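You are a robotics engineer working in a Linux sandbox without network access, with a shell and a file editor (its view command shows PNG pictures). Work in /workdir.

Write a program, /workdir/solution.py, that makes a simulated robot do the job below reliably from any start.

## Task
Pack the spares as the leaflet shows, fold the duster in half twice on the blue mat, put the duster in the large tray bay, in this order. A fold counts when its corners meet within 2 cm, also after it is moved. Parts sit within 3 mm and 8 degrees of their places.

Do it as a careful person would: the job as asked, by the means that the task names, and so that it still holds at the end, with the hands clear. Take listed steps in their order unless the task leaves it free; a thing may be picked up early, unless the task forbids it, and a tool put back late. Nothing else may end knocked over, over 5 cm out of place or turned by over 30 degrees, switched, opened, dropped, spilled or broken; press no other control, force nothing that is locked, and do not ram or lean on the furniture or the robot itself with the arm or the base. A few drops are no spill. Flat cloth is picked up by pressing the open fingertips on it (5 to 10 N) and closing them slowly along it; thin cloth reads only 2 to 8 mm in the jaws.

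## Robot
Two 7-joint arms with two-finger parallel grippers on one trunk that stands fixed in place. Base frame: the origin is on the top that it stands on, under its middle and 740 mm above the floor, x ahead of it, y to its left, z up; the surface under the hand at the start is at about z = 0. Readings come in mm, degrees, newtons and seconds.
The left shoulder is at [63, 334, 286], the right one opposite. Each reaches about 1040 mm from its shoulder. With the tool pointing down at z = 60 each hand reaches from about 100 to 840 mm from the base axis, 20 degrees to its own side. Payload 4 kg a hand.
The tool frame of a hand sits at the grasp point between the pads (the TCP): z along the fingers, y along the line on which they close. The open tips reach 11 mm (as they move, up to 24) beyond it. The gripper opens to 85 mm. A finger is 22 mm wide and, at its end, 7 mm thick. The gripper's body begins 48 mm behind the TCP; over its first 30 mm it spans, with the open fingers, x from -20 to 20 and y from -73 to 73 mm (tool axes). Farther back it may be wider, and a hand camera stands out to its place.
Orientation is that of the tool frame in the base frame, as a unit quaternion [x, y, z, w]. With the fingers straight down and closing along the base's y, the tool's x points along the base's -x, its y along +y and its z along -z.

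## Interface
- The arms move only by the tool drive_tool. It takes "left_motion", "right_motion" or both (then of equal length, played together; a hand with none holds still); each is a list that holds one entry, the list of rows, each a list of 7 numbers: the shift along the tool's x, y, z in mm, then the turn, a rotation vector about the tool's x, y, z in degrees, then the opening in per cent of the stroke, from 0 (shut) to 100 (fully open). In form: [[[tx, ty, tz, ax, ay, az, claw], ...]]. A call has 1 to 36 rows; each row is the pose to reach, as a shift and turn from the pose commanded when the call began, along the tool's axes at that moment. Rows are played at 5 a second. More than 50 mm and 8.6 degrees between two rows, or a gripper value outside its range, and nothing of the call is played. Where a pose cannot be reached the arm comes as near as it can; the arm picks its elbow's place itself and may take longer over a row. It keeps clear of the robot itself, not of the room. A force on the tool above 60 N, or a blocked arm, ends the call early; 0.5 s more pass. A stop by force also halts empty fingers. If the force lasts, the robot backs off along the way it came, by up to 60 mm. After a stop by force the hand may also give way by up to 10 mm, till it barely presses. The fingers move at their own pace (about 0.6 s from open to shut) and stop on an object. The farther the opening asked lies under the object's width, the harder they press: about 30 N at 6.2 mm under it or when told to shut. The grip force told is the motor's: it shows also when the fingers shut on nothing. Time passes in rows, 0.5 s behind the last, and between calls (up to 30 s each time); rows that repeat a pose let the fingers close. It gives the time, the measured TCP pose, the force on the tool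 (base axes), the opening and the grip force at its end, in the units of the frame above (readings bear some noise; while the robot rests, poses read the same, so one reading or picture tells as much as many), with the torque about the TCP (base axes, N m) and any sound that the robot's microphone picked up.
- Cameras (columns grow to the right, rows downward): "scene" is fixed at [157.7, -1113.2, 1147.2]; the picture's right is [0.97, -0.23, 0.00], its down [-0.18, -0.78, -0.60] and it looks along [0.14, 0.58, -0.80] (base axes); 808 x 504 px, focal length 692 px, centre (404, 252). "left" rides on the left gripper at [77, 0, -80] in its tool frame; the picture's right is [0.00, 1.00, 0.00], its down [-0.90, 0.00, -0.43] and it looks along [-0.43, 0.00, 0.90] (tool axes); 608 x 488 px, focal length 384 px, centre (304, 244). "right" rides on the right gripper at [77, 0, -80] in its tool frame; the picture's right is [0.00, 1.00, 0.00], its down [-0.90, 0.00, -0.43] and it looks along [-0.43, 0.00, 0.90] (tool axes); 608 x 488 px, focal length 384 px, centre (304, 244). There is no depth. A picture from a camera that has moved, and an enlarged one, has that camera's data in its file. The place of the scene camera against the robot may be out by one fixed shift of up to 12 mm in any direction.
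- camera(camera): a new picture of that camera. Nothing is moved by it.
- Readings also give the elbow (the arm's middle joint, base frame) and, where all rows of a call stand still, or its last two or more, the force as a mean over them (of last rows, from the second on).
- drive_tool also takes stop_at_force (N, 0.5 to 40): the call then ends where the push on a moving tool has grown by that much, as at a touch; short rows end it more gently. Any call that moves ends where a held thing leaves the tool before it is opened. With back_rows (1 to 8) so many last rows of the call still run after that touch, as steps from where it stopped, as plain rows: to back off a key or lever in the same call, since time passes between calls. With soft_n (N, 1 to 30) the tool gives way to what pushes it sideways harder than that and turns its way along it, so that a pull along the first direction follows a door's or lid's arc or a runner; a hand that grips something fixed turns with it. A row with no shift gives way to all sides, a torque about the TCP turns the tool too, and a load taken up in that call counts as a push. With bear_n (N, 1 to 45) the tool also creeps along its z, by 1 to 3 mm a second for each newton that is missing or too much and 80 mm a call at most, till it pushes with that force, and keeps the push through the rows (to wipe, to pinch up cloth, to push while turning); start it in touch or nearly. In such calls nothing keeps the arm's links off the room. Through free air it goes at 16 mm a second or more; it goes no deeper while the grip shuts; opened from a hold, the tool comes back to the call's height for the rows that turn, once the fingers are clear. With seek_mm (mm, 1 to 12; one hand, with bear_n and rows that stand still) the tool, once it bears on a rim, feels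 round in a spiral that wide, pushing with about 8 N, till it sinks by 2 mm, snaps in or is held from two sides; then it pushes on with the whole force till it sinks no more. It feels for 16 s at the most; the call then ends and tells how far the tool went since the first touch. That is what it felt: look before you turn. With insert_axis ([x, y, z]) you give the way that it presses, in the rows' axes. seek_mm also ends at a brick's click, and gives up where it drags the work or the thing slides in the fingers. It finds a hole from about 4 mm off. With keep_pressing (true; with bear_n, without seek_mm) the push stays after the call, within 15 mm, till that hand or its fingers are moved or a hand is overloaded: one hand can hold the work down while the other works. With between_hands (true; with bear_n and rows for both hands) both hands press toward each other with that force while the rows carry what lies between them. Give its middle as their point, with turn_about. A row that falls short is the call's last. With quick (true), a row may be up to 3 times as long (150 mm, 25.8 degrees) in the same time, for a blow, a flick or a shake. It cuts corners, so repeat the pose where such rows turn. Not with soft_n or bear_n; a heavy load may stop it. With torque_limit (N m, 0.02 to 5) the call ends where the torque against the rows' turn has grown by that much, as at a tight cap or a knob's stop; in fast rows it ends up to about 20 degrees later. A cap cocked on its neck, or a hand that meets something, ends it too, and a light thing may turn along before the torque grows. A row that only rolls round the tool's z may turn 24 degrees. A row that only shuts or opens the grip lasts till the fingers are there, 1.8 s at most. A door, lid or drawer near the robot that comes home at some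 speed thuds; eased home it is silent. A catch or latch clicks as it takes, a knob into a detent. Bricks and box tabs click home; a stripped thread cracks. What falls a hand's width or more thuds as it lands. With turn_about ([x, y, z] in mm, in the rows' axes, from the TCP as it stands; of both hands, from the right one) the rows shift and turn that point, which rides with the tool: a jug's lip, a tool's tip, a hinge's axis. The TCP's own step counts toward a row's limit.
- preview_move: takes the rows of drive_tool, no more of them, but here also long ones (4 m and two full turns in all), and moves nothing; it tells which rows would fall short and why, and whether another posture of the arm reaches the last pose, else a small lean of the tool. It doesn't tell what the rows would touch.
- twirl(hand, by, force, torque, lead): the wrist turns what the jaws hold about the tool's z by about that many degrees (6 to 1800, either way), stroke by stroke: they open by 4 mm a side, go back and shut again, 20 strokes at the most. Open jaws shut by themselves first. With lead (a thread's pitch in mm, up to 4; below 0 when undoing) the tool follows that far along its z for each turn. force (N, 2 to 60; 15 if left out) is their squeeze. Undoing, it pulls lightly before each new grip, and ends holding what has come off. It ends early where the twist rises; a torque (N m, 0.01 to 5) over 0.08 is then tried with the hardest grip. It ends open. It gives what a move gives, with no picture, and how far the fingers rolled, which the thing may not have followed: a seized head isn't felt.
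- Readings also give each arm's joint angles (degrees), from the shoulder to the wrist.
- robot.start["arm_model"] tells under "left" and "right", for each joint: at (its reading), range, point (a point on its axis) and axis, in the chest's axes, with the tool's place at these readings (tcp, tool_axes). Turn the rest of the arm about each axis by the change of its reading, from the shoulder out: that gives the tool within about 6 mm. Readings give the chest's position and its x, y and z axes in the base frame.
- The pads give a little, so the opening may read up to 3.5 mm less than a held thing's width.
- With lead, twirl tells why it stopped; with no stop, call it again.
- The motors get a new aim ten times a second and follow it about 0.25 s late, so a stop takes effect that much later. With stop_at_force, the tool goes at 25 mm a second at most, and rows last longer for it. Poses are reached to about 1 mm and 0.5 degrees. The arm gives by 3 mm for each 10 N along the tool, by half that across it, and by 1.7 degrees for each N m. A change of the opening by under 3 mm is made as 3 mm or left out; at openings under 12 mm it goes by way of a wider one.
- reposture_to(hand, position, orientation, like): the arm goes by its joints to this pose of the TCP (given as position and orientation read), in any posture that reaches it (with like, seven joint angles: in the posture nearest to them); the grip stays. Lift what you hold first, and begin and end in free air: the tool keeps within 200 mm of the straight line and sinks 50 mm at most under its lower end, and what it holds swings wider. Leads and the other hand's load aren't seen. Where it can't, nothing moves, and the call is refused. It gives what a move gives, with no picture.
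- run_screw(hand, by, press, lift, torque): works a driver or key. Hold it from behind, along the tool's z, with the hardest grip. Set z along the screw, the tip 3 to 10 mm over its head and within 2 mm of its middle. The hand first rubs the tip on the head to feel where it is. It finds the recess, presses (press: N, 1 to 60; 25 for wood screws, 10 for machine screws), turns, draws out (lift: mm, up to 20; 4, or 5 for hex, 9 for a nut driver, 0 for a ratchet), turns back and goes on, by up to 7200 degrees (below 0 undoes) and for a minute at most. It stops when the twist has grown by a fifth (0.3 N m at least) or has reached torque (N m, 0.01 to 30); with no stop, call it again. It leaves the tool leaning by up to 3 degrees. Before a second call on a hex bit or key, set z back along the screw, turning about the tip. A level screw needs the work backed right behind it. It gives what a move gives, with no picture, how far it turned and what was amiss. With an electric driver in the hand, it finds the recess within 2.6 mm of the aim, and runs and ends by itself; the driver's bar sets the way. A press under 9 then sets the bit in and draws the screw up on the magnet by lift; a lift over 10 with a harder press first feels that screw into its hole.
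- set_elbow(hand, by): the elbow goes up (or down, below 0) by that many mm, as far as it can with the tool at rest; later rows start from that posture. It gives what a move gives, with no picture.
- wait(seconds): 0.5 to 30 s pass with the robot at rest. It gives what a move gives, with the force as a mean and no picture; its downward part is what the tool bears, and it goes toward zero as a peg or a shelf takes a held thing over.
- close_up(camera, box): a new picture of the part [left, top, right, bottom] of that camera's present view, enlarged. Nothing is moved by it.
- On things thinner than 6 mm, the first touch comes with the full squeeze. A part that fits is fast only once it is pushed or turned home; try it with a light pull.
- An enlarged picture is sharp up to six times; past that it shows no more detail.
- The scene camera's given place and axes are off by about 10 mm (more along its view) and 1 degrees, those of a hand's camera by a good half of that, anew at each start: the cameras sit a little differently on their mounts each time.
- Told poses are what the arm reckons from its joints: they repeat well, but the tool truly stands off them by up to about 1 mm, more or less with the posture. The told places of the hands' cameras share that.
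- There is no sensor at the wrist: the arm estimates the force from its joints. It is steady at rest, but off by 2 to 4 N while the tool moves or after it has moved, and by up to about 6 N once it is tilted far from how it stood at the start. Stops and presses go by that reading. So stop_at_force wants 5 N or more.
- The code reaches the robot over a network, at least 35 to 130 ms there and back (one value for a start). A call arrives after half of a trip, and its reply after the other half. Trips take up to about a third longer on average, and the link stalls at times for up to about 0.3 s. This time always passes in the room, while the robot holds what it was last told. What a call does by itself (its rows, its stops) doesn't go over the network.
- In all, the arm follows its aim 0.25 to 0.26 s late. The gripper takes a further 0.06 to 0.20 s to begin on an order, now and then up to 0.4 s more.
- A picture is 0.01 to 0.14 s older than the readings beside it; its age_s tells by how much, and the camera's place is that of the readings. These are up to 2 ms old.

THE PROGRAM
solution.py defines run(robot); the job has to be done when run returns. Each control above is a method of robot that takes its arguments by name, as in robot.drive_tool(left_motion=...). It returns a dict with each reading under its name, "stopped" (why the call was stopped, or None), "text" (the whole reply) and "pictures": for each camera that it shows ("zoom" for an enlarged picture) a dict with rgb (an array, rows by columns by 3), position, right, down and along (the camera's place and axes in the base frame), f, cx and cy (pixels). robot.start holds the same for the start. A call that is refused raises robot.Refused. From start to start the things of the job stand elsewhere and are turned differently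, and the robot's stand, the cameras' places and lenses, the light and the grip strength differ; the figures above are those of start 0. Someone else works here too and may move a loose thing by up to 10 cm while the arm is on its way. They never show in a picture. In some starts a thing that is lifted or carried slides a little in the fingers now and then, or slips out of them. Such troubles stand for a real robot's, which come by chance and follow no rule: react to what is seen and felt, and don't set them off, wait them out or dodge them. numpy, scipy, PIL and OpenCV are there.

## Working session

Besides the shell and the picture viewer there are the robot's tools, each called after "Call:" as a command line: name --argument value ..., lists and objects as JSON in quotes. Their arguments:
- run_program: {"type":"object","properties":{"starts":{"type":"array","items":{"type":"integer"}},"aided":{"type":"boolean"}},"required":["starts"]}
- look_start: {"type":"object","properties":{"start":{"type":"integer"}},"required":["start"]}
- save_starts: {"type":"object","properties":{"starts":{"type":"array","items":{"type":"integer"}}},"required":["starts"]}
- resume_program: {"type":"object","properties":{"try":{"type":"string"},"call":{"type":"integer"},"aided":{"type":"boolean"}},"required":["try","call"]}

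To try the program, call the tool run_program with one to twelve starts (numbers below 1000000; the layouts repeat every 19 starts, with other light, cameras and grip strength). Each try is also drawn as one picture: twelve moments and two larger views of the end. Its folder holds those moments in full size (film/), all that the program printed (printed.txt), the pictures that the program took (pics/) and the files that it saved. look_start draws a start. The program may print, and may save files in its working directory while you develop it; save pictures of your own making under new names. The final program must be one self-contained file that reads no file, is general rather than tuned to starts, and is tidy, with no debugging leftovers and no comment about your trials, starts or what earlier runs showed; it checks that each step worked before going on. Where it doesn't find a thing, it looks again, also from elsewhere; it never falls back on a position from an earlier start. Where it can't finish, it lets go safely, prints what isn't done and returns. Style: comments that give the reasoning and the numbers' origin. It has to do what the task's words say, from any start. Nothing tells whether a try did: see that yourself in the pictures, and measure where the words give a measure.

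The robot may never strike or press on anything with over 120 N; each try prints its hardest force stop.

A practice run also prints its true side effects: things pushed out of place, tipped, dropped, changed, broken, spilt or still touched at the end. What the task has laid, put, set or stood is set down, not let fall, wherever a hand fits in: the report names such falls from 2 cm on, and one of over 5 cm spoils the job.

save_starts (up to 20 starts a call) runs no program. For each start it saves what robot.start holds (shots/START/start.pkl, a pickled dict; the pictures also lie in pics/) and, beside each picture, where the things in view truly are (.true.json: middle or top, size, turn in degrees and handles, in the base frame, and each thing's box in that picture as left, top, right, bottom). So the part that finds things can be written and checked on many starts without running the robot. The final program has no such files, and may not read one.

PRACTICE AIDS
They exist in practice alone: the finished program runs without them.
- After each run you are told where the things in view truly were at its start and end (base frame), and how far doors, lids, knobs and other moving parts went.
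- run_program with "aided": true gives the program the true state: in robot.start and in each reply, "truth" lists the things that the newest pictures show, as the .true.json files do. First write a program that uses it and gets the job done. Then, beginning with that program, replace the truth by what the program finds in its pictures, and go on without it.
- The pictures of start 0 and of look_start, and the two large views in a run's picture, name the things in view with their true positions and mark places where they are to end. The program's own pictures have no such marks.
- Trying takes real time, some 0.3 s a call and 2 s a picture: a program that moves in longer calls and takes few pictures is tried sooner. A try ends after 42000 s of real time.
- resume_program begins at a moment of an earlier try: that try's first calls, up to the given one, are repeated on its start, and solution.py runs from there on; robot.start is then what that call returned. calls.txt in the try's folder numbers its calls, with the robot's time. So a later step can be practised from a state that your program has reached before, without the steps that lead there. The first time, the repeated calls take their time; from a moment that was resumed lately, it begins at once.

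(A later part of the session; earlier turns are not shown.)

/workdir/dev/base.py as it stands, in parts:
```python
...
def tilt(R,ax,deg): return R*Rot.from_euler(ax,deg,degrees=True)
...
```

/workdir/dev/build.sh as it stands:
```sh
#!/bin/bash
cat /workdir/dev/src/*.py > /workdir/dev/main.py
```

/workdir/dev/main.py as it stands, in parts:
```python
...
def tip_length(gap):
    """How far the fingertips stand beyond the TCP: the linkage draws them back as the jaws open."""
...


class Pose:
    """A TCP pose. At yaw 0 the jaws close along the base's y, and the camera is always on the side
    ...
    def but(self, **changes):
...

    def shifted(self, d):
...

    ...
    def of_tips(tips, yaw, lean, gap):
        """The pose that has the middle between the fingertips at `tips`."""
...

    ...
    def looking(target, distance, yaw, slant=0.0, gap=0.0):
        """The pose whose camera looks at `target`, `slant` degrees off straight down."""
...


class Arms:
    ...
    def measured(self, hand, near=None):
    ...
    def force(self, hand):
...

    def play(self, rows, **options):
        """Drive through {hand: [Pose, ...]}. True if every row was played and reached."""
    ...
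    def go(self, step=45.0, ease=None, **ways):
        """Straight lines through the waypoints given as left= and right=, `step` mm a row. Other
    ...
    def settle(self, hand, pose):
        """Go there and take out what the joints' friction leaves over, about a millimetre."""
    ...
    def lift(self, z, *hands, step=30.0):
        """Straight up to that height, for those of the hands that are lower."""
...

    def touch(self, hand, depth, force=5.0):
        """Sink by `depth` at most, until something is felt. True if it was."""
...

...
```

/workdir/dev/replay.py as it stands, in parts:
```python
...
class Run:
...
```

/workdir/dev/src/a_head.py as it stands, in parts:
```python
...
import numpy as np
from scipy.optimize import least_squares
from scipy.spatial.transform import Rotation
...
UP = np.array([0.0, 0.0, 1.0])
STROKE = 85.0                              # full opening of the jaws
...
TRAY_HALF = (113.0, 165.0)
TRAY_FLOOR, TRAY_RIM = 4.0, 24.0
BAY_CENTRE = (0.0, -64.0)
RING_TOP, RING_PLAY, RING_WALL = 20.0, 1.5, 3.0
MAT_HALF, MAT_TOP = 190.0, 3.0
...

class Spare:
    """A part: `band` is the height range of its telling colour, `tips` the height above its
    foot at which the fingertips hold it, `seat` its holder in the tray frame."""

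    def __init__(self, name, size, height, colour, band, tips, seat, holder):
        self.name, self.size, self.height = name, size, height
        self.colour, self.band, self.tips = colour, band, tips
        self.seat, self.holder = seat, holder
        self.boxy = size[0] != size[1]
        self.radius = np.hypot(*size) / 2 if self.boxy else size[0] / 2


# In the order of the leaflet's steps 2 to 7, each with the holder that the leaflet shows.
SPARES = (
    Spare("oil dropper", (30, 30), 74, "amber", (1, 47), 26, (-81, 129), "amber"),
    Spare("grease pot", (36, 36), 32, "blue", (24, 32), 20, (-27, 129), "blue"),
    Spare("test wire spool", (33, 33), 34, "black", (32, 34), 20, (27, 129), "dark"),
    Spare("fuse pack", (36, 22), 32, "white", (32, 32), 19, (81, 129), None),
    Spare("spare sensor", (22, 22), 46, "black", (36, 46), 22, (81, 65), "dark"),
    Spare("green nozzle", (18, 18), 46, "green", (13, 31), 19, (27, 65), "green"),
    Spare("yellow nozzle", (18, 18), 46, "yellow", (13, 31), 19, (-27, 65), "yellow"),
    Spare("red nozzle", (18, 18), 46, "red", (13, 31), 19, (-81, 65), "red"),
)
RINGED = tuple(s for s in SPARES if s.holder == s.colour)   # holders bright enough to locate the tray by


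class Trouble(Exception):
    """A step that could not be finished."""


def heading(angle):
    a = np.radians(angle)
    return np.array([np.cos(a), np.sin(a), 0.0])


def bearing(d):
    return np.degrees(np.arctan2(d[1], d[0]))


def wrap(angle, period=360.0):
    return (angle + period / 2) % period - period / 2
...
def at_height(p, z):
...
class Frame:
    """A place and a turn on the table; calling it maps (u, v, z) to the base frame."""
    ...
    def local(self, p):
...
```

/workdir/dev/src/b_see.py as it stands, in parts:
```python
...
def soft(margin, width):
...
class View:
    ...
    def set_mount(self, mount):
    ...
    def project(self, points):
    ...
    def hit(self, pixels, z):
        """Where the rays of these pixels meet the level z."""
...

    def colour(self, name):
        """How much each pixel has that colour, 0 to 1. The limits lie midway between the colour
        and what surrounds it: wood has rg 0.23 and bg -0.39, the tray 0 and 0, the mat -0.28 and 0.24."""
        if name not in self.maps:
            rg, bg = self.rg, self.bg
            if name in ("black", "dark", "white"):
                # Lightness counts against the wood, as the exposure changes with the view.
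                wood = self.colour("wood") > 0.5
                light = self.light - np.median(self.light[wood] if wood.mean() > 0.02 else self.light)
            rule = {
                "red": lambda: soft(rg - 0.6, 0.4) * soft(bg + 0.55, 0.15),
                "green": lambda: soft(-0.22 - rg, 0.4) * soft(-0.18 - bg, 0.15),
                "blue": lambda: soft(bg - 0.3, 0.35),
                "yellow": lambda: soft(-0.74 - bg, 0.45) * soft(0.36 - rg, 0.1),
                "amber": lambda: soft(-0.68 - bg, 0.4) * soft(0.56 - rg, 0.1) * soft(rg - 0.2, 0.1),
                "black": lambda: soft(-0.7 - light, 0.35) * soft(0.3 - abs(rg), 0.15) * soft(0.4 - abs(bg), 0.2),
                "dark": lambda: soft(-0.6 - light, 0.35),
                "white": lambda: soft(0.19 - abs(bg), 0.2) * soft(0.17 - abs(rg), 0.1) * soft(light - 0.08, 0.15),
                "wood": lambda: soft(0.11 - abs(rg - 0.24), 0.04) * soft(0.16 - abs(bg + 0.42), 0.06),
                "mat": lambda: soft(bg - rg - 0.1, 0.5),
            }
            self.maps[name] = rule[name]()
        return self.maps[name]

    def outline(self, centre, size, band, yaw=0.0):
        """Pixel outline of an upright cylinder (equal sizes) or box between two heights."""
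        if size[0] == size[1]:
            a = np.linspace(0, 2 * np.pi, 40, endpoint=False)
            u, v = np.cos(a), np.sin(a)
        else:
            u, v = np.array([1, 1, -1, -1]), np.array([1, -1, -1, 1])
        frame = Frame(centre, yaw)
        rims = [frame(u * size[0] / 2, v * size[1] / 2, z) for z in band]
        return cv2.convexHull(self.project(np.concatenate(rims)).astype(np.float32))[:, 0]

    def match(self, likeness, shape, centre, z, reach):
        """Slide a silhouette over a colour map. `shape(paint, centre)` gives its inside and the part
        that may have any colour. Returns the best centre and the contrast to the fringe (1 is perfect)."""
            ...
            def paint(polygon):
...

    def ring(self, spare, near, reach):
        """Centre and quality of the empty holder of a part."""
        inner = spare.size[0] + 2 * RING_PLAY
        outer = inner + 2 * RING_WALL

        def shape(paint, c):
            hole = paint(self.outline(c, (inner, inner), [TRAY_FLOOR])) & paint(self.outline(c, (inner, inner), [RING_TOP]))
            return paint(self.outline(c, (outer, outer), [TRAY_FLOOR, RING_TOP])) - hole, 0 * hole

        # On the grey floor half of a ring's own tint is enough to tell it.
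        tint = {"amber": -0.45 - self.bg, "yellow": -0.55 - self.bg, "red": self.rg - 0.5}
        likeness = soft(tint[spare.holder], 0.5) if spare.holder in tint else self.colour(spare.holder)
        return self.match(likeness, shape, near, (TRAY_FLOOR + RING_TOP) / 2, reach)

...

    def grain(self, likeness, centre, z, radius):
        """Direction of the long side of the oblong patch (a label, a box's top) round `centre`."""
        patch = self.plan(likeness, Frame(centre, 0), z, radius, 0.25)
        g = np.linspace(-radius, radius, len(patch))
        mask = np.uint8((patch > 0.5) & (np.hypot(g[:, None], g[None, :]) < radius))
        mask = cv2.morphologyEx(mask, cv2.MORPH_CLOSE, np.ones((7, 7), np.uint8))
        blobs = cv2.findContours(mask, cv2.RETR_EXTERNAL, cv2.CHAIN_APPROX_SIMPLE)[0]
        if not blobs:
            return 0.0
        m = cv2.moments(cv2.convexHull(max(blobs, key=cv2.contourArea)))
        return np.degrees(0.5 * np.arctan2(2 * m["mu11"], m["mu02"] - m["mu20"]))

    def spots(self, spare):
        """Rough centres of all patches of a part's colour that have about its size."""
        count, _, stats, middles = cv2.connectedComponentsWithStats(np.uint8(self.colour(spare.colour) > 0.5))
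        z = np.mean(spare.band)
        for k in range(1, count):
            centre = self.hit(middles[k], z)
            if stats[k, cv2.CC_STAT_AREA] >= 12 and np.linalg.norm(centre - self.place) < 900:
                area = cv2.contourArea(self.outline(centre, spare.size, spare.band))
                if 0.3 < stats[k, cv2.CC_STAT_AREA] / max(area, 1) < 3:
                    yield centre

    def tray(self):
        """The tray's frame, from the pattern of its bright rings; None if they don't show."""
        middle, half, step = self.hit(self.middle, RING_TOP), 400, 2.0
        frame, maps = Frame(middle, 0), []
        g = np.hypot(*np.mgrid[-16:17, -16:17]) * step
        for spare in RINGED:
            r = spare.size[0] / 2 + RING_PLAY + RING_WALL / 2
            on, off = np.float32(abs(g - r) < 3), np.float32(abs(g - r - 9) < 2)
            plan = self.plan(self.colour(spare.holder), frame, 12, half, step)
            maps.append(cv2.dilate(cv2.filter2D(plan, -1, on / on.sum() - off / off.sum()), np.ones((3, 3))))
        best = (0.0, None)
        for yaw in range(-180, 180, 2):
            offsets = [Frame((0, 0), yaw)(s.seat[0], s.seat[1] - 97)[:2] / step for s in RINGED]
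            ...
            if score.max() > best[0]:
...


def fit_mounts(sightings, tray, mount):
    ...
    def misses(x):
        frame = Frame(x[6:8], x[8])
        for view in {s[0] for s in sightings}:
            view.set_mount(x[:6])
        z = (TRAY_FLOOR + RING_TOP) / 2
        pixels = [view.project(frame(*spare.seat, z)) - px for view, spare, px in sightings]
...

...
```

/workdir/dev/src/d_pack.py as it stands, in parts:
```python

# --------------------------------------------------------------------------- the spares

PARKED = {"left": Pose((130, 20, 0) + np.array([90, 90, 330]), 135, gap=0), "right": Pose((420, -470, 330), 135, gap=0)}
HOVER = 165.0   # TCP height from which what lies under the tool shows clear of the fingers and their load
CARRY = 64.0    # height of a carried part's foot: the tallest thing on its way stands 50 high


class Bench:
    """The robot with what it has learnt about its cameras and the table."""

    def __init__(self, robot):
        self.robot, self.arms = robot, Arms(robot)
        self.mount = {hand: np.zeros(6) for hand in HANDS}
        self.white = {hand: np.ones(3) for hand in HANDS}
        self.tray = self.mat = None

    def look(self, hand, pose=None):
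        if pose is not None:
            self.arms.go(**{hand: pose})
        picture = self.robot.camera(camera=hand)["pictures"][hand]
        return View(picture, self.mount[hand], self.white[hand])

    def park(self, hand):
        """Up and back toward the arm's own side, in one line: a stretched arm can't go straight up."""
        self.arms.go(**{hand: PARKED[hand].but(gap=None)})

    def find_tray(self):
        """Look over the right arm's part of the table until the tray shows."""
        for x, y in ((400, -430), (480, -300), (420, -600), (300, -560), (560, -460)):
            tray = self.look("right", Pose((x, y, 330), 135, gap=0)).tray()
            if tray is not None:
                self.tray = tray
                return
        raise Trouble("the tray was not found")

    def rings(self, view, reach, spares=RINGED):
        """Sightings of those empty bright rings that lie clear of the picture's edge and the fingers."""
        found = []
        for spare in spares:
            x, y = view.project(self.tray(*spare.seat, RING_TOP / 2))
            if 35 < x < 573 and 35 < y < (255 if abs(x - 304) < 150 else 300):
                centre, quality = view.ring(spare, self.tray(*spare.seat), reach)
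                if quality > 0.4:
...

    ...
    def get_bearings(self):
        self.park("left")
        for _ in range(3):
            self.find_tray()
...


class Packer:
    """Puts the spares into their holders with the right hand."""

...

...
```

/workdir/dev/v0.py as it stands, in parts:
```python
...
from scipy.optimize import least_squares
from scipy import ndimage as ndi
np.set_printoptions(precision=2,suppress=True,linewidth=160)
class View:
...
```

View /workdir/tmp/m.png

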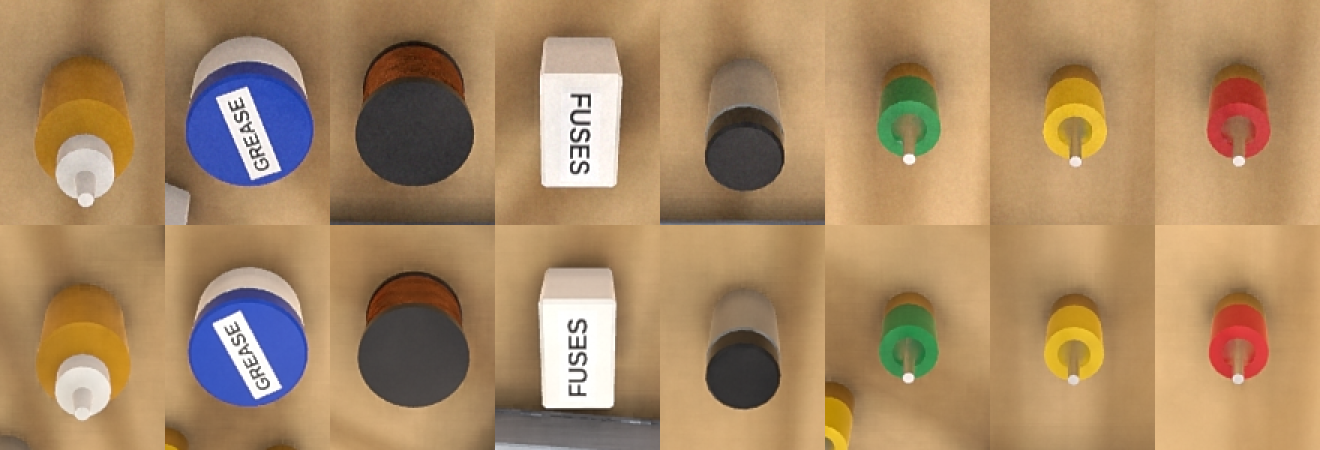

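```bash
cd /workdir; python - <<'E'
p='dev/src/a_head.py'; s=open(p).read()
i=s.index("class Spare:"); j=s.index("class Trouble")
s=s[:i]+'''class Spare:
    """A part. `bands` are its stretches as (colour, width, (from height, to height)), the telling one
    first; `tips` is the height above its foot at which the fingertips hold it; `seat` is its holder
    in the tray frame and `holder` that holder's colour."""

    def __init__(self, name, size, height, bands, tips, seat, holder):
        self.name, self.size, self.height, self.bands = name, size, height, bands
        self.tips, self.seat, self.holder = tips, seat, holder
        self.colour, _, self.band = bands[0]
        self.boxy = size[0] != size[1]
        self.radius = np.hypot(*size) / 2 if self.boxy else size[0] / 2
        self.play = 1.0 if self.boxy else 1.5     # between it and its holder, each side
        self.skin, self.normals, self.paint = self.sample()

    def sample(self):
        """Some 300 evenly spread points of the surface, with their normals and their band's number."""
        x, y, z = grid = np.mgrid[-20:20, -20:20, -2:66] + 0.5
        solid = np.zeros(x.shape, int)
        for k, (_, width, (low, high)) in enumerate(self.bands):
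            across = (abs(x) < width / 2) & (abs(y) < self.size[1] / 2) if self.boxy else np.hypot(x, y) < width / 2
            solid[across & (low < z) & (z < high)] = k + 1
        slope = -np.array(np.gradient(ndimage.gaussian_filter(np.float32(solid > 0), 1.0)))
        shell = np.flatnonzero((solid > 0) & ~ndimage.binary_erosion(solid > 0))
        chosen = np.random.default_rng(0).permutation(shell)[:300]
        normals = slope.reshape(3, -1).T[chosen]
        normals /= np.linalg.norm(normals, axis=1, keepdims=True) + 1e-9
        return grid.reshape(3, -1).T[chosen] + normals / 2, normals, solid.ravel()[chosen] - 1


def nozzle(colour, u):
    return Spare(colour + " nozzle", (18, 18), 46, ((colour, 18, (13, 31)), ("amber", 18, (0, 13))), 19, (u, 65), colour)


# In the order of the leaflet's steps 2 to 7, each with the holder that the leaflet shows.
SPARES = (
    Spare("oil dropper", (30, 30), 74, (("amber", 30, (1, 47)), ("bright", 18, (47, 62))), 26, (-81, 129), "amber"),
    Spare("grease pot", (36, 36), 32, (("blue", 36, (24, 32)), ("bright", 34, (0, 24))), 20, (-27, 129), "blue"),
    Spare("test wire spool", (33, 33), 34, (("black", 33, (32, 34)), ("copper", 30, (2, 32)), ("black", 33, (0, 2))),
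          20, (27, 129), "brown"),
    Spare("fuse pack", (36, 22), 32, (("bright", 36, (0, 32)),), 19, (81, 129), "bright"),
    Spare("spare sensor", (22, 22), 46, (("black", 22, (36, 46)), ("steel", 21, (0, 36))), 22, (81, 65), "black"),
    nozzle("green", 27), nozzle("yellow", -27), nozzle("red", -81),
)
RINGED = tuple(s for s in SPARES if s.holder in ("amber", "blue", "green", "yellow", "red"))   # these mark the tray


'''+s[j:]
s=s.replace("RING_TOP, RING_PLAY, RING_WALL = 20.0, 1.5, 3.0","DIVIDER = 31.0                             # v of the wall between the bay and the holders\nRING_TOP, RING_WALL = 20.0, 3.0")
s=s.replace("from scipy.optimize","from scipy import ndimage\nfrom scipy.optimize")
open(p,'w').write(s)

p='dev/src/b_see.py'; s=open(p).read()
i=s.index("    def colour(self"); j=s.index("    def outline")
s=s[:i]+'''    def colour(self, name):
        """How much each pixel has that colour, 0 to 1. The limits lie midway between the colour
        and what surrounds it: wood has rg 0.23 and bg -0.39, the tray 0 and 0, the mat -0.28 and 0.24."""
        if name not in self.maps:
            rg, bg = self.rg, self.bg
            rule = {
                "red": lambda: soft(rg - 0.6, 0.4) * soft(bg + 0.55, 0.15),
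                "green": lambda: soft(-0.22 - rg, 0.4) * soft(-0.18 - bg, 0.15),
                "blue": lambda: soft(bg - 0.3, 0.35),
                "yellow": lambda: soft(-0.74 - bg, 0.45) * soft(0.36 - rg, 0.1),
                "amber": lambda: soft(-0.68 - bg, 0.4) * soft(0.56 - rg, 0.1) * soft(rg - 0.2, 0.1),
                "copper": lambda: soft(rg - 0.5, 0.2) * soft(-0.5 - bg, 0.3),
                "brown": lambda: soft(rg - 0.17, 0.25) * soft(-0.3 - self.shade(), 0.2),
                "black": lambda: soft(-0.9 - self.shade(), 0.35) * soft(0.3 - abs(rg), 0.15) * soft(0.4 - abs(bg), 0.2),
                "steel": lambda: soft(-0.25 - self.shade(), 0.4) * soft(self.shade() + 1.1, 0.3) * self.pale(0.33),
                "white": lambda: self.pale(0.19) * soft(self.shade() + 0.14, 0.15),
                "bright": lambda: self.pale(0.19) * soft(self.shade() - 0.1, 0.1),
                "wood": lambda: soft(0.11 - abs(rg - 0.24), 0.04) * soft(0.16 - abs(bg + 0.42), 0.06),
                "mat": lambda: soft(bg - rg - 0.1, 0.5),
            }
            self.maps[name] = rule[name]()
        return self.maps[name]

    def pale(self, limit):
        return soft(limit - abs(self.bg), 0.2) * soft(limit - 0.02 - abs(self.rg), 0.1)

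    def shade(self):
        """Log lightness against the tray's floor (wood is 0.22 darker), as the exposure changes with the view."""
        if "shade" not in self.maps:
            grey = (abs(self.rg) < 0.03) & (abs(self.bg) < 0.04) & (self.light > np.median(self.light) - 0.3)
            wood = self.colour("wood") > 0.5
            level = np.percentile(self.light[grey], 70) if grey.mean() > 0.08 else \\
                np.median(self.light[wood]) + 0.22 if wood.mean() > 0.02 else np.median(self.light)
            self.maps["shade"] = self.light - level
        return self.maps["shade"]

'''+s[j:]
i=s.index("    def ring(self"); j=s.index("    def grain")
s=s[:i]+'''    def holder(self, spare, tray, reach):
        """Centre and quality of the empty holder of a part."""
        inner = np.array(spare.size) + 2 * spare.play
        # Of the white frame only the top is lighter than the floor.
        band = (RING_TOP, RING_TOP) if spare.boxy else (TRAY_FLOOR, RING_TOP)

        def shape(paint, c):
            low, high = (paint(self.outline(c, inner, [z], tray.yaw)) for z in band)
            return paint(self.outline(c, inner + 2 * RING_WALL, band, tray.yaw)) - (low & high), 0 * low

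        # On the grey floor half of a ring's own tint is enough to tell it.
        tint = {"amber": -0.45 - self.bg, "yellow": -0.55 - self.bg, "red": self.rg - 0.5}
        likeness = soft(tint[spare.holder], 0.5) if spare.holder in tint else self.colour(spare.holder)
        return self.match(likeness, shape, tray(*spare.seat), np.mean(band), reach)

    def part(self, spare, near, reach, seated=False):
        """Foot, turn (None if it shows none) and quality of a part standing at the height of `near`."""
        floor = near[2]
        band = floor + np.array((spare.height,) * 2 if spare.boxy else spare.band)
        likeness = self.colour("white" if spare.boxy else spare.colour)
        # Cap, tip or label cover a part of the colour: (width, heights) of what to leave out.
        cover = {"amber": (18, (47, 62)), "blue": (27, (32,)), "black": (1, (34,)), "bright": (12, (32,))}
        width, heights = cover.get(spare.colour, (9, (31, 38)))

        def fit(centre, yaw, reach):
            def shape(paint, c):
                inside = paint(self.outline(c, spare.size, band, yaw))
                free = paint(self.outline(c, (width, width), np.array(heights) + floor))
                if seated:   # the holder has the part's colour, so leave it out too
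                    outer = np.array(spare.size) + 2 * (spare.play + RING_WALL + 1)
                    free |= paint(self.outline(c, outer, (floor, RING_TOP), yaw)) & (1 - inside)
                return inside, free
            return self.match(likeness, shape, centre, band.mean(), reach)

        if spare.boxy:
            # Its sides are white too, but lie in half shade: keep what is nearly as light as the top.
            plan = self.plan(np.where(likeness > 0.5, self.light, 0).astype(np.float32), Frame(near, 0), band[1], 20, 1)
            top = np.percentile(plan[plan > 0], 85) if (plan > 0).any() else 0.0
            likeness = likeness * soft(self.light - top + 0.09, 0.08)
            yaw = self.grain(likeness, near, band[1], 24 + min(reach, 6))
            centre, _ = fit(near, yaw, reach)
            yaw = self.grain(likeness, centre, band[1], 24)
            centre, quality = fit(centre, yaw, 2)
        else:
            centre, quality = fit(near, 0.0, reach)
            yaw = self.grain(soft(0.3 - self.bg, 0.4), centre, band[1], 16) if spare.colour == "blue" else None
        return at_height(centre, floor), yaw, quality

    def printed(self, centre):
        """Whether the white face with this centre bears letters."""
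        face = self.plan(self.light, Frame(centre, 0), centre[2], 6, 0.5)
        return np.ptp(np.percentile(face, (10, 90))) > 0.15

'''+s[j:]
i=s.index("    def spots(self"); j=s.index("    def tray(self")
s=s[:i]+'''    def spots(self, spare):
        """Pixels of each patch of a part's colours that isn't far too large or small for it."""
        likeness = np.max([self.colour(c) for c, _, _ in spare.bands if c == spare.colour or c == "copper"], axis=0)
        labels, _ = ndimage.label(likeness > 0.5)
        for k, box in enumerate(ndimage.find_objects(labels), 1):
            pixels = np.argwhere(labels[box] == k)[:, ::-1] + (box[1].start, box[0].start)
            centre = self.hit(pixels.mean(axis=0), 20)
            area = len(pixels) * ((centre - self.place) @ self.axes[:, 2] / self.f) ** 2
            if len(pixels) >= 12 and 60 < area < 4000 and np.linalg.norm(centre - self.place) < 900:
                yield pixels

'''+s[j:]
s=s.replace("r = spare.size[0] / 2 + RING_PLAY + RING_WALL / 2","r = spare.size[0] / 2 + spare.play + RING_WALL / 2")
s=s.replace("""            view.set_mount(x[:6])
        z =""","""            view.set_mount(x[:6])
        z =""")
s+='''

def fit_pose(spare, views, known, seeds, rounds=9, crowd=1500):
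    """Foot, rotation and quality (-1 to 1) of a part that may lie any way: a crowd of guesses, each
    with the part's telling colour at one of `seeds`, is bred toward the pose whose surface best covers
    its colours in all views. `known(view)` masks what else has those colours."""
    rng = np.random.default_rng(0)
    proofs = []
    for view in views:
        proof = np.array([2 * view.colour(colour) - 1 for colour, _, _ in spare.bands])
        proofs.append(np.pad(np.where(known(view) & (proof > 0), 0.3 * proof, proof), ((0, 0), (1, 1), (1, 1))))
    white = np.array([colour == "bright" for colour, _, _ in spare.bands])[spare.paint]
    pivot = np.mean(spare.band) * UP

    def rate(places, turns):
        matrices = turns.as_matrix().transpose(0, 2, 1)
        points, normals = places[:, None] + (spare.skin - pivot) @ matrices, spare.normals @ matrices
        total = weight = 0.0
        for view, proof in zip(views, proofs):
            ray = view.place - places
            facing = np.maximum(normals @ (ray / np.linalg.norm(ray, axis=1, keepdims=True))[..., None], 0)[..., 0]
            facing *= ~white | (normals[..., 2] > 0.5)   # white shows against the tray only where it faces up
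            px = np.clip(np.round(view.project(points)).astype(int) + 1, 0, np.array(proof.shape[:0:-1]) - 1)
            total = total + (facing * proof[spare.paint, px[..., 1], px[..., 0]]).sum(axis=1)
            weight = weight + facing.sum(axis=1)
        # It can't reach into the table, and of two poses that look alike the lower one is at rest.
        sunk = np.maximum(-points[..., 2].min(axis=1), 0)
        return total / len(views) - 2 * sunk - 0.15 * points[..., 2].mean(axis=1), total / np.maximum(weight, 1)

    places = seeds[rng.integers(len(seeds), size=crowd)]
    turns = Rotation.from_quat(rng.normal(size=(crowd, 4)))
    for k in range(rounds):
        merit, quality = rate(places, turns)
        # Fewer and fewer parents, so that a pose and its reverse both get their chance.
        best = np.argsort(-merit)[:max(4, crowd // 8 >> k)]
        result = places[best[0]] - turns[best[0]].apply(pivot), turns[best[0]], float(quality[best[0]])
        parents = best[np.arange(crowd) % len(best)]
        spread = 0.75 ** k * rng.normal(size=(2, crowd, 3)) * rng.random((2, crowd, 1))
        spread[:, :len(best)] = 0
        places = places[parents] + 7 * spread[0]
        turns = Rotation.from_rotvec(35 * spread[1], degrees=True) * turns[parents]
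    return result
'''
open(p,'w').write(s)

p='dev/src/d_pack.py'; s=open(p).read()
i=s.index("class Packer:")
bench=s[:i]
bench=bench.replace('''PARKED = {"left": Pose((130, 20, 0) + np.array([90, 90, 330]), 135, gap=0), "right": Pose((420, -470, 330), 135, gap=0)}''','''PARKED = {"left": Pose((220, 110, 330), 135), "right": Pose((420, -470, 330), 135)}''')
bench=bench.replace('Pose((x, y, 330), 135, gap=0)).tray()','Pose((x, y, 330), 135)).tray()').replace("PARKED[hand].but(gap=None)","PARKED[hand]")
bench=bench.replace('''        self.park("left")
        for _ in range(3):''','''        self.arms.jaws(left=0, right=0)   # shut fingers hide least of the picture
        self.park("left")
        for _ in range(3):''')
bench=bench.replace("view.ring(spare, self.tray(*spare.seat), reach)","view.holder(spare, self.tray, reach)")
bench=bench.replace("those empty bright rings","those empty holders").replace("# --------------------------------------------------------------------------- the spares","# --------------------------------------------------------------------------- the bench")
bench=bench.replace("""CARRY = 64.0    # height of a carried part's foot: the tallest thing on its way stands 50 high\n""","")
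open('dev/src/d_bench.py','w').write(bench.rstrip()+'\n')
import os; os.remove(p)
open('dev/src/e_pack.py','w').write('''

# --------------------------------------------------------------------------- the spares

CARRY = 64.0   # height of a carried part's lowest point: the tallest thing on its way stands 50 high
# Places in the empty bay, clear of its label, where a fallen part is laid and then stood up.
LAY_AT, STAND_AT = (0.0, -110.0), (0.0, -22.0)


class Packer:
    """Puts the spares into their holders with the right hand."""

    def __init__(self, bench):
        self.bench, self.arms = bench, bench.arms
        self.loose = {}      # part -> (foot, turn of its label), while it is known to stand there
        self.last = {}       # part -> where it was last seen or held
        self.packed = []
        self.top_end = UP    # where the top of the part that was last set down points

    def pack_all(self):
        self.survey()
        for spare in SPARES:
            # A part that fell upside down among the holders needs five rounds.
            if not any(self.pack(spare, attempt) for attempt in range(12)):
                raise Trouble(f"the {spare.name} could not be packed")
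            self.packed.append(spare)

    def pack(self, spare, attempt):
        self.sight(spare)
        if spare not in self.loose:
            if attempt and self.sits(spare):
                return True
            if not self.recover(spare, attempt):
                return False
        load = self.pick(spare)
        return load is not None and self.seat(spare, *load) and self.sits(spare)

    # ---- finding

    def lookouts(self):
        tray = self.bench.tray
        for u, v, yaw in ((190, 20, 180), (0, 0, 180), (200, -110, 180), (190, 120, 90), (330, 0, 180), (-170, 40, 180)):
            yield Pose.looking(tray(u, v), 400, tray.yaw + yaw, 8, gap=STROKE)

    def survey(self):
        """Look over the table round the tray, place by place, until all parts have been seen standing."""
        for pose in self.lookouts():
            view = self.bench.look("right", pose)
            for spare in (s for s in SPARES if s not in self.loose):
                spots = [at_height(view.hit(px.mean(axis=0), np.mean(spare.band)), 0) for px in view.spots(spare)]
                fits = [view.part(spare, c, 8) for c in spots if np.any(abs(self.bench.tray.local(c)) > TRAY_HALF)]
                # The leaflet's drawings have the parts' colours too, but no wood round them.
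                fits = [f for f in fits if f[2] > 0.55 and
                        view.plan(view.colour("wood"), Frame(f[0], 0), 0, spare.radius + 22, 2).mean() > 0.25]
                if fits:
                    self.loose[spare] = max(fits, key=lambda f: f[2])[:2]
            if len(self.loose) == len(SPARES):
                break
        log("survey", {s.name[:6]: c[0][:2].round().tolist() for s, c in self.loose.items()})

    def refit(self, view, spare):
        """Refit the tray's frame on the empty holders in view, so that it is exact at this part's."""
        bench, z = self.bench, (TRAY_FLOOR + RING_TOP) / 2
        found = {s: view.hit(px, RING_TOP if s.boxy else z)
                 for _, s, px in bench.rings(view, 12, [s for s in SPARES if s not in self.packed])}
        anchors = sorted(found, key=lambda s: np.hypot(*np.subtract(s.seat, spare.seat)))
        for anchor in anchors:
            arms = [(found[s] - found[anchor], bench.tray(*s.seat) - bench.tray(*anchor.seat)) for s in anchors if s is not anchor]
            turns = [wrap(bearing(a) - bearing(b)) for a, b in arms if abs(np.hypot(*a[:2]) - np.hypot(*b[:2])) < 1.5]
            if turns or len(found) == 1:
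                # One pair of holders gives the turn to a degree only, so the old turn counts as well.
                yaw = bench.tray.yaw + np.median(turns + [0.0])
                log("  refit", anchor.name, (found[anchor] - bench.tray(*anchor.seat))[:2], np.array(turns))
                bench.tray = Frame(found[anchor] - Frame((0, 0), yaw)(*anchor.seat), yaw)
                return True
        return False

    def sight(self, spare):
        """Measure the part's holder from right above it: the arm is then as it will be when it brings the part."""
        for _ in range(2):
            tray = self.bench.tray
            self.arms.lift(HOVER, "right")
            view = self.bench.look("right", Pose(tray(*spare.seat, HOVER), tray.yaw + 180))
            if self.refit(view, spare) or any(self.in_seat(view, s) for s in self.packed[-2:]):
                return
            log("  TRAY?", spare.name, show=True)
            self.bench.find_tray()

    def in_seat(self, view, spare):
        tray = self.bench.tray
        foot, turn, quality = view.part(spare, tray(*spare.seat, TRAY_FLOOR), 8, seated=True)
        log("  in seat", spare.name, (foot - tray(*spare.seat))[:2], turn, round(quality, 2))
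        # One that stands on the rim shows 6 mm off from here; a label may be 8 degrees off.
        return quality > 0.45 and np.linalg.norm(tray.local(foot) - spare.seat) < 3.2 and (
            turn is None or abs(wrap(turn - tray.yaw, 180)) < 5)

    def sits(self, spare):
        tray = self.bench.tray
        view = self.bench.look("right", Pose(tray(*spare.seat, HOVER), tray.yaw + 180))
        if self.in_seat(view, spare):
            return True
        log("  NOT SEATED", spare.name, show=True)
        return False

    def known(self, view, spare):
        """Mask of what may be mistaken for this part: its holder, the packed parts, the bay's label."""
        tray, mask = self.bench.tray, np.zeros(view.light.shape, np.uint8)
        shapes = [(BAY_CENTRE, (94, 28), (TRAY_FLOOR,))]
        shapes += [(s.seat, np.array(s.size) + 11, (TRAY_FLOOR, RING_TOP)) for s in self.packed + [spare]]
        shapes += [(s.seat, np.array(s.size) + 3, (TRAY_FLOOR, TRAY_FLOOR + s.height)) for s in self.packed]
        for place, size, band in shapes:
            cv2.fillConvexPoly(mask, view.outline(tray(*place), size, band, tray.yaw).astype(np.int32), 1)
        return mask > 0

    def track_down(self, spare):
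        """Foot and rotation of a part that may have fallen, rolled or been moved."""
        bench, tray = self.bench, self.bench.tray
        yaw, tried = tray.yaw + 180, []

        def known(view):
            return self.known(view, spare)

        def over(p, u, v, distance, gap):
            # The leaflet leans back from v = 200 on; below v = 215 the hand stays well clear of it.
            u, v = tray.local(p) + (u, v)
            return Pose.looking(tray(u, min(v, 215)), distance, yaw, 8, gap)

        first = [over(self.last[spare], -20, 0, 330, STROKE)] if spare in self.last else []
        for pose in first + list(self.lookouts()):
            view, guesses = bench.look("right", pose), []
            for px in view.spots(spare):
                seeds = np.concatenate([view.hit(px, z) for z in (10, 20, 30, 40)])
                if tray.local(seeds.mean(axis=0))[1] < 260:
                    foot, turn, quality = fit_pose(spare, [view], known, seeds, 5, 300)
                    guesses.append((quality, foot + turn.apply(np.mean(spare.band) * UP), seeds))
            for quality, place, seeds in sorted(guesses, key=lambda g: -g[0])[:3]:
                if quality > 0.1 and all(np.linalg.norm((place - p)[:2]) > 15 for p in tried):
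                    tried.append(place)
                    # From three sides, each about 25 degrees off plumb, for its height and tilt.
                    views = [bench.look("right", over(place, u, v, 250, 0)) for u, v in ((25, 100), (-120, 0), (25, -100))]
                    foot, turn, quality = fit_pose(spare, views, known, seeds)
                    log("  FOUND", spare.name, tray.local(foot), foot[2], "axis", (10 * turn.apply(UP) @ np.array([tray.u, tray.v, UP]).T).round(), quality, show=True)
                    if quality > 0.3:
                        return foot, self.right_way(spare, foot, turn, views[1])
        raise Trouble(f"the {spare.name} was not found")

    def right_way(self, spare, foot, turn, view):
        return turn

    # ---- picking up

    def room(self, spare, place, yaw, gap, z):
        """How far the open fingers, with their tips at the height z, stay from what else stands there."""
        tray = self.bench.tray
        x, y = np.meshgrid(np.linspace(-11, 11, 7), np.outer((-1, 1), (0, 0.5, 1)))

        def fingers(top):   # 22 wide; 7 thick at the tip and a millimetre more for each 4 above it
            return tray.local(Frame(place, yaw)(x.ravel(), (np.sign(y + 1e-9 * np.repeat((-1, 1), 3)[:, None]) * gap / 2
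                                                           + y * (7 + (top - z) / 4)).ravel()))

        things = [(s.seat, s.radius + s.play + RING_WALL, RING_TOP) for s in SPARES]
        things += [(s.seat, s.radius, TRAY_FLOOR + s.height) for s in self.packed]
        things += [(tray.local(foot), s.radius, s.height) for s, (foot, _) in self.loose.items() if s is not spare]
        room = [np.linalg.norm(fingers(top) - c, axis=1).min() - r for c, r, top in things if top > z - 1]
        if z < TRAY_RIM + 1:
            p = fingers(TRAY_RIM)
            edge = np.max(abs(p) - TRAY_HALF, axis=1)
            room += [abs(edge + 1.5).min() - 1.5, np.maximum(abs(p[:, 1] - DIVIDER) - 1.5, edge).min()]
        return min(room + [8.0])

    @staticmethod
    def across(spare, turn, yaw):
        """Width of the standing part between jaws at this yaw."""
        return spare.size[0] if spare.boxy and abs(wrap(turn - yaw, 180)) > 45 else spare.size[1]

    def grip_yaw(self, spare, foot, turn):
        """The yaw that leaves the open fingers most room. The camera stays on the side off the leaflet,
        and a label lies along the fingers' width if it can, as there is most room so at the holder."""
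        tray = self.bench.tray
        yaws = tray.yaw + np.arange(30, 211, 10)
        if spare.boxy:
            yaws = [tray.yaw + 120 + wrap(turn + k - tray.yaw - 120, 180) for k in (0, 90)]
        return max(yaws, key=lambda yaw: self.room(spare, foot, yaw, self.across(spare, turn, yaw) + 12, foot[2] + spare.tips)
                   - (abs(yaw - tray.yaw - 180) / 60 if turn is None else abs(wrap(turn - yaw, 180)) / 20))

    def holds(self, width):
        return self.arms.now["right_grip_force"] > 6 and width - 6 < self.arms.width("right") < width + 4

    def pick(self, spare):
        """Grip a standing part. Gives its width, its label's turn in the jaws and the TCP's height over its foot."""
        arms = self.arms
        foot, turn = self.loose.pop(spare)
        yaw = self.grip_yaw(spare, foot, turn)
        self.last[spare] = foot
        # Look from right above it, and again from half way down: it may have been moved meanwhile.
        for z in (HOVER, foot[2] + max(spare.height + 50, 100)):
            view = self.bench.look("right", Pose(at_height(foot, z), yaw, gap=62))
            seen, turn, quality = view.part(spare, foot, 10)
            log(" ", spare.name, "seen", seen - foot, turn, round(quality, 2), "yaw", round(yaw))
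            if quality < 0.5 or np.linalg.norm(seen - foot) > 5:
                log("  MOVED", spare.name, z, quality, seen - foot, show=True)
                return None
            foot = seen
            if spare.boxy:
                yaw += wrap(turn - yaw, 90)
        width = self.across(spare, turn, yaw)
        grip = Pose(foot + (spare.tips + tip_length(width)) * UP, yaw, gap=width + 12)
        arms.settle("right", grip.but(place=foot + (spare.height + 30) * UP))
        if arms.go(5.0, right=grip, stop_at_force=7):
            arms.jaws(2, right=width - 4)   # some 18 N: a firm hold, but not the hardest
            log("  gripped", arms.width("right"), arms.now["right_grip_force"], arms.measured("right").place - grip.place)
            if self.holds(width):
                return width, None if turn is None else turn - yaw, grip.place[2] - foot[2]
            arms.jaws(right=width + 12)
        log("  MISSED", spare.name, arms.now["stopped"], show=True)
        return None

    # ---- putting in

    def carry(self, spare, width, *poses):
        """False if the part slips out on the way."""
        self.arms.go(25.0, right=list(poses))
        self.last[spare] = self.arms.aim["right"].place
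        if not self.holds(width):
            log("  LOST", spare.name, self.bench.tray.local(self.last[spare]), show=True)
        return self.holds(width)

    def seat(self, spare, width, twist, stem):
        arms, bench = self.arms, self.bench
        picked, (u, v), high = arms.aim["right"], spare.seat, stem + CARRY
        # By way of the empty bay, where a part that slips does no harm and is easily picked up again.
        if not self.carry(spare, width, picked.but(place=at_height(picked.place, max(high, picked.place[2] + 25))),
                          Pose(bench.tray(u - 15, 0, high), bench.tray.yaw + 180)):
            return False
        view = bench.look("right")
        if not any(np.linalg.norm(view.project(bench.tray(*s.seat, 12)) - px) < 6
                   for _, s, px in bench.rings(view, 8, [s for s in SPARES if s not in self.packed])):
            log("  TRAY MOVED?", spare.name, show=True)
            self.sight(spare)
        tray = bench.tray
        # Jaws across the rows leave most room; a label has to lie along them, as in the leaflet.
        yaw = tray.yaw + (180 if twist is None else 135 + wrap(45 - twist, 180))
        above = Pose(tray(u, v, stem + RING_TOP + 8), yaw)
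        if not self.carry(spare, width, arms.aim["right"].but(yaw=yaw), above.but(place=tray(u, v, high)), above):
            return False
        arms.settle("right", above)
        log("  above", arms.measured("right").place - above.place, arms.measured("right").yaw - yaw)

        def on_rim():   # the rim is 16 mm over the floor; the part may have slid down a little in the jaws
            return arms.measured("right").place[2] - stem - TRAY_FLOOR > 10

        arms.touch("right", RING_TOP - TRAY_FLOOR + 11, 6)
        short = arms.measured("right").place[2] - stem - TRAY_FLOOR
        log("  down", spare.name, short, arms.force("right"), show=abs(short) > 2.5)
        if on_rim() and self.holds(width):
            arms.play({"right": [arms.aim["right"]] * 2}, bear_n=8, seek_mm=6)
            log("  seek", arms.measured("right").place[2] - stem - TRAY_FLOOR, show=True)
            if on_rim() and self.holds(width):   # it must have shifted in the jaws: grip it anew
                aside = Pose(tray(*STAND_AT, high), yaw)
                if self.carry(spare, width, above.but(place=tray(u, v, high)), aside):
                    self.set_down(spare, width, aside.but(place=tray(*STAND_AT, stem + TRAY_FLOOR)))
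                return False
        arms.jaws(2, right=width + 7)
        arms.lift(HOVER, "right")
        return True

    def set_down(self, spare, width, pose):
        """Lower the part until it is felt to rest, near `pose`; let go and draw back along the fingers."""
        arms = self.arms
        if self.carry(spare, width, pose.shifted(15 * UP)):
            arms.touch("right", 25, 6)
            log("  set down", arms.measured("right").place[2] - pose.place[2], show=True)
            arms.jaws(3, right=width + 14)
            there = arms.aim["right"]
            back = there.shifted(there.turn.apply(-45 * UP) + 10 * UP)
            arms.go(20.0, right=[back, back.but(place=at_height(back.place, 130))])
            arms.go(right=Pose(at_height(pose.place, HOVER), pose.yaw))

    # ---- a part that isn't standing where it stood

    def recover(self, spare, attempt):
        """Find the part anew. True if it stands upright; if not, it is brought one step nearer to that."""
        tray = self.bench.tray
        foot, turn = self.track_down(spare)
        axis = turn.apply(UP)
        body = foot + turn.apply(spare.skin)
        if spare.boxy or spare.colour == "black" and len(spare.bands) == 3:
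            # Both ends look alike. The spool may stand on either; of the fuse pack only the label tells.
            up = self.top_end
            if abs(axis[2]) > 0.9:
                top = at_height(body.mean(axis=0), body[:, 2].max())
                up = UP if not spare.boxy or self.bench.look("right", Pose(at_height(top, HOVER), tray.yaw + 180)).printed(top) else -UP
            if axis @ up < 0:
                foot, turn, axis = foot + spare.height * axis, turn * Rotation.from_euler("x", 180, degrees=True), -axis
        self.last[spare] = middle = body.mean(axis=0)
        if axis[2] > 0.95:
            floors = (TRAY_FLOOR, RING_TOP) if np.all(abs(tray.local(foot)) < TRAY_HALF) else (0.0,)
            foot = at_height(foot + np.mean(spare.band) * axis, min(floors, key=lambda z: abs(z - foot[2])))
            foot, label, quality = self.bench.look("right", Pose(at_height(foot, HOVER), tray.yaw + 180)).part(spare, foot, 8)
            if quality > 0.5 and attempt % 4 != 3:
                self.loose[spare] = foot, label
                return True
        # The way that its top end points, or will point after a quarter turn.
        way = bearing(axis) if abs(axis[2]) < 0.9 else bearing(turn.apply([1, 0, 0])) if spare.boxy else tray.yaw + 90
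        u, v = tray.local(middle) - LAY_AT
        ready = abs(u) < 65 and -25 < v < 100 and abs(wrap(way - tray.yaw - 90, 360 if abs(axis[2]) < 0.9 else 90)) < 35
        if ready and abs(axis[2]) > 0.9:
            way = tray.yaw + 90 + wrap(way - tray.yaw - 90, 90)
        self.turn_over(spare, foot, turn, way, ready and axis[2] < 0.5, attempt)
        return False

    def turn_over(self, spare, foot, turn, way, tip, attempt):
        """Take the part across its axis and lay it in the bay with `way` toward the holders; or, if it
        lies so already, `tip` it up by a quarter turn: the fingers lean 20 degrees one way to take it
        and 70 the other way to stand it, which keeps both the camera and the wrist off the tray."""
        arms, tray = self.arms, self.bench.tray
        axis, body = turn.apply(UP), foot + turn.apply(spare.skin)
        plans = []
        for along in (0,) if tip else (0, -5, 5, -10, 10):
            at = foot + (spare.tips + along) * axis
            for askew in (0,) if tip or spare.boxy else (0, -20, 20) if abs(axis[2]) < 0.9 else range(-90, 90, 30):
                yaw = 135 + wrap(way + askew + 180 - 135, 360 if tip else 180)
                x, y = Frame(at, yaw).local(body).T
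                y = y[abs(x) < 12]
                place = at + heading(yaw + 90) * (y.max() + y.min()) / 2
                for z in (max(at[2] - 4, body[:, 2].min() + 5.5), RING_TOP + 1.5, TRAY_RIM + 1.5):
                    # Room for the fingers comes first, then a hold below the part's widest place.
                    merit = min(self.room(spare, place, yaw, np.ptp(y) + 6, z), 3) - abs(z - at[2] + 4) / 3
                    plans.append((merit - abs(along) / 8 - abs(askew) / 40 - 9 * (z < at[2] - 5), at_height(place, z), yaw, askew))
        plans.sort(key=lambda plan: -plan[0])
        merit, tips, yaw, askew = plans[0 if tip else attempt // 3]   # another hold, if the best one keeps failing
        x, y = Frame(tips, yaw - askew).local(body).T
        width = np.ptp(y[abs(x) < 9])
        gap = width + 6 + abs(askew) / 3 + np.clip(2 * self.room(spare, tips, yaw, width + 8, tips[2]), 0, 8)
        grip = Pose.of_tips(tips, yaw, -20 * tip * heading(way), gap)
        log("  TIP" if tip else "  LAY", spare.name, merit, tray.local(tips), tips[2], yaw, width, gap, show=True)
        arms.go(right=grip.but(place=at_height(grip.place, HOVER)))
        arms.settle("right", grip.but(place=at_height(grip.place, 85)))
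        if not arms.go(5.0, right=grip, stop_at_force=6):
            log("  blocked", arms.measured("right").place[2] - grip.place[2], show=True)
            arms.go(right=arms.aim["right"].shifted(1.5 * UP))
        arms.jaws(3, right=width - 5)
        log("  width", arms.width("right"), arms.now["right_grip_force"], show=True)
        if not self.holds(width):
            arms.jaws(right=gap)
            return
        held = arms.aim["right"]
        if tip:
            end = Pose.of_tips(tray(*STAND_AT), tray.yaw + 270, 70 * tray.v, width - 5)
        else:
            end = Pose(tray(*LAY_AT), yaw + wrap(tray.yaw + 90 - way - askew + yaw - 135) + 135 - yaw, gap=width - 5)
        swing = end.turn * held.turn.inv()
        end.place[2] = TRAY_FLOOR - swing.apply(body - held.place)[:, 2].min()
        self.top_end = swing.apply(axis)
        high = held.place[2] + CARRY - body[:, 2].min()
        if self.carry(spare, width, held.but(place=at_height(held.place, high)), end.but(place=at_height(end.place, high))):
            self.set_down(spare, width, end)
''')
E
cat > dev/wrap.py <<'E'
import sys,os,pickle,re; sys.path.insert(0,'/workdir/dev')
import numpy as np, importlib, main
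importlib.reload(main)
np.set_printoptions(precision=1,suppress=True,linewidth=170)
def fmt(w):
    if isinstance(w,(float,np.floating)): return f'{w:.2f}'.rstrip('0').rstrip('.')
    return str(w)
LOG=[]; BENCH=[]
def log(*w,show=False):
    s=' '.join(map(fmt,w)); LOG.append(s)
    with open('log.txt','a') as f: f.write(f'[{CALLS[0]}] '+s+'\n')
    if (show and not QUIET) or VERBOSE: print(s)
    if BENCH and BENCH[0].tray is not None:
        b=BENCH[0]; pickle.dump(dict(mount=b.mount,white=b.white,tray=(b.tray.centre,b.tray.yaw),mat=b.mat and (b.mat.centre,b.mat.yaw)),open('bench.pkl','wb'))
VERBOSE=False; QUIET=False; CALLS=[0]
main.log=log
_init=main.Bench.__init__
class Counted:
    def __init__(s,r): s._r=r
    def __getattr__(s,k):
        a=getattr(s._r,k)
        if not callable(a): return a
        def f(*x,**y):
            CALLS[0]+=1; return a(*x,**y)
        return f
def init(s,robot): _init(s,Counted(robot)); BENCH[:]=[s]
main.Bench.__init__=init
def start_no(): return int(re.search(r'start(\d+)',os.getcwd()).group(1))
def restore(robot,run,call=0):
    """Bench with the calibration of an earlier try, for resume_program"""
    b=main.Bench(robot); d=pickle.load(open(f'/workdir/runs/{run}/bench.pkl','rb')); CALLS[0]=call
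    b.mount,b.white,b.tray=d['mount'],d['white'],main.Frame(*d['tray']); b.mat=d['mat'] and main.Frame(*d['mat'])
    return b
E
bash dev/build.sh
cat > tmp/b.py <<'E'
import sys,time; sys.path.insert(0,'/workdir/dev')
from replay import *
class A:
    def jaws(s,**k): pass
Bench.arms=A()
for name in ('037_start2','037_start4','037_start5','037_start1'):
    r=Run(name); p=Packer(r.b); it=iter(r.nums[6:8]); r.b.look=lambda h,pose=None: r.view(r.nums[6])
    p.survey(); print(name,{s.name[:6]: c[0][:2].round().tolist() for s, c in p.loose.items()})
    for k in (11,16,21):
        v=r.view(r.nums[k-0]); out=[]
        for s in SPARES[(k-6)//5:]:
            x,y=v.project(r.b.tray(*s.seat,10))
            if 35<x<573 and 35<y<300:
                c,q=v.holder(s,r.b.tray,10); out.append(f'{s.holder[:3]} {r.b.tray.local(c)-s.seat} {q:.2f}')
        print('  ',*out)
E
python tmp/b.py
```

```text
037_start2 {'oil dr': [661.0, -531.0], 'grease': [477.0, -669.0], 'test w': [530.0, -535.0], 'fuse p': [506.0, -616.0], 'spare ': [572.0, -489.0], 'green ': [534.0, -684.0], 'yellow': [418.0, -677.0], 'red no': [576.0, -647.0]}
   blu [ 0.  -0.2] 0.74 yel [-0.  -0.3] 0.71 red [0.5 0.1] 0.76
   bro [-0.6 -0.3] 0.72 gre [-0.5 -1.1] 0.74 yel [-0.2 -0.6] 0.72 red [ 0.6 -0.5] 0.79
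   bri [-0.6 -1.8] 0.75 bla [-0.3 -1.4] 0.60 gre [-0.5 -1.7] 0.74 yel [ 0.2 -1.5] 0.76
037_start4 {'oil dr': [596.0, -510.0], 'grease': [435.0, -653.0], 'test w': [503.0, -491.0], 'fuse p': [447.0, -524.0], 'spare ': [600.0, -441.0], 'green ': [382.0, -618.0], 'yellow': [420.0, -593.0], 'red no': [574.0, -558.0]}
   blu [-0.2 -0.1] 0.73 yel [-0.2 -0.3] 0.70 red [ 0.1 -0. ] 0.76
   bro [-0.1  0.1] 0.72 gre [-0.  -0.6] 0.74 yel [ 0.1 -0.4] 0.69 red [ 0.5 -0.2] 0.78
   bri [-1.2 -0.5] 0.73 bla [-0.7 -0.3] 0.56 gre [-1.2 -0.7] 0.73 yel [-0.7 -0.7] 0.75
037_start5 {'oil dr': [688.0, -489.0], 'grease': [467.0, -679.0], 'test w': [534.0, -558.0], 'fuse p': [569.0, -499.0], 'spare ': [608.0, -453.0], 'green ': [518.0, -642.0], 'yellow': [371.0, -651.0], 'red no': [599.0, -586.0]}
   blu [-0.2  0.3] 0.72 yel [-0.4  0.3] 0.68 red [-0.1  0.7] 0.75
   bro [-0.4  0.7] 0.72 gre [-0.4  0.2] 0.72 yel [-0.   0.8] 0.70 red [0.2 1. ] 0.79
   bri [0.3 1.1] 0.64 bla [0.5 1.5] 0.58 gre [-0.   1.3] 0.73 yel [0.5 1.7] 0.75
037_start1 {'oil dr': [627.0, -461.0], 'grease': [480.0, -594.0], 'test w': [499.0, -494.0], 'fuse p': [359.0, -627.0], 'spare ': [564.0, -449.0], 'green ': [588.0, -545.0], 'yellow': [415.0, -601.0], 'red no': [577.0, -395.0]}
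   blu [-0.   0.1] 0.73 yel [ 0.1 -0. ] 0.68 red [0.4 0.3] 0.76
   bro [-0.2  0.2] 0.70 bla [-0.  1.] 0.64 gre [0.1 0.5] 0.75 yel [0.5 0.9] 0.72 red [0.7 1. ] 0.74
   bri [0.3 0.4] 0.61 bla [0.2 0.7] 0.60 gre [-0.   0.3] 0.74 yel [0.7 0.7] 0.75
```

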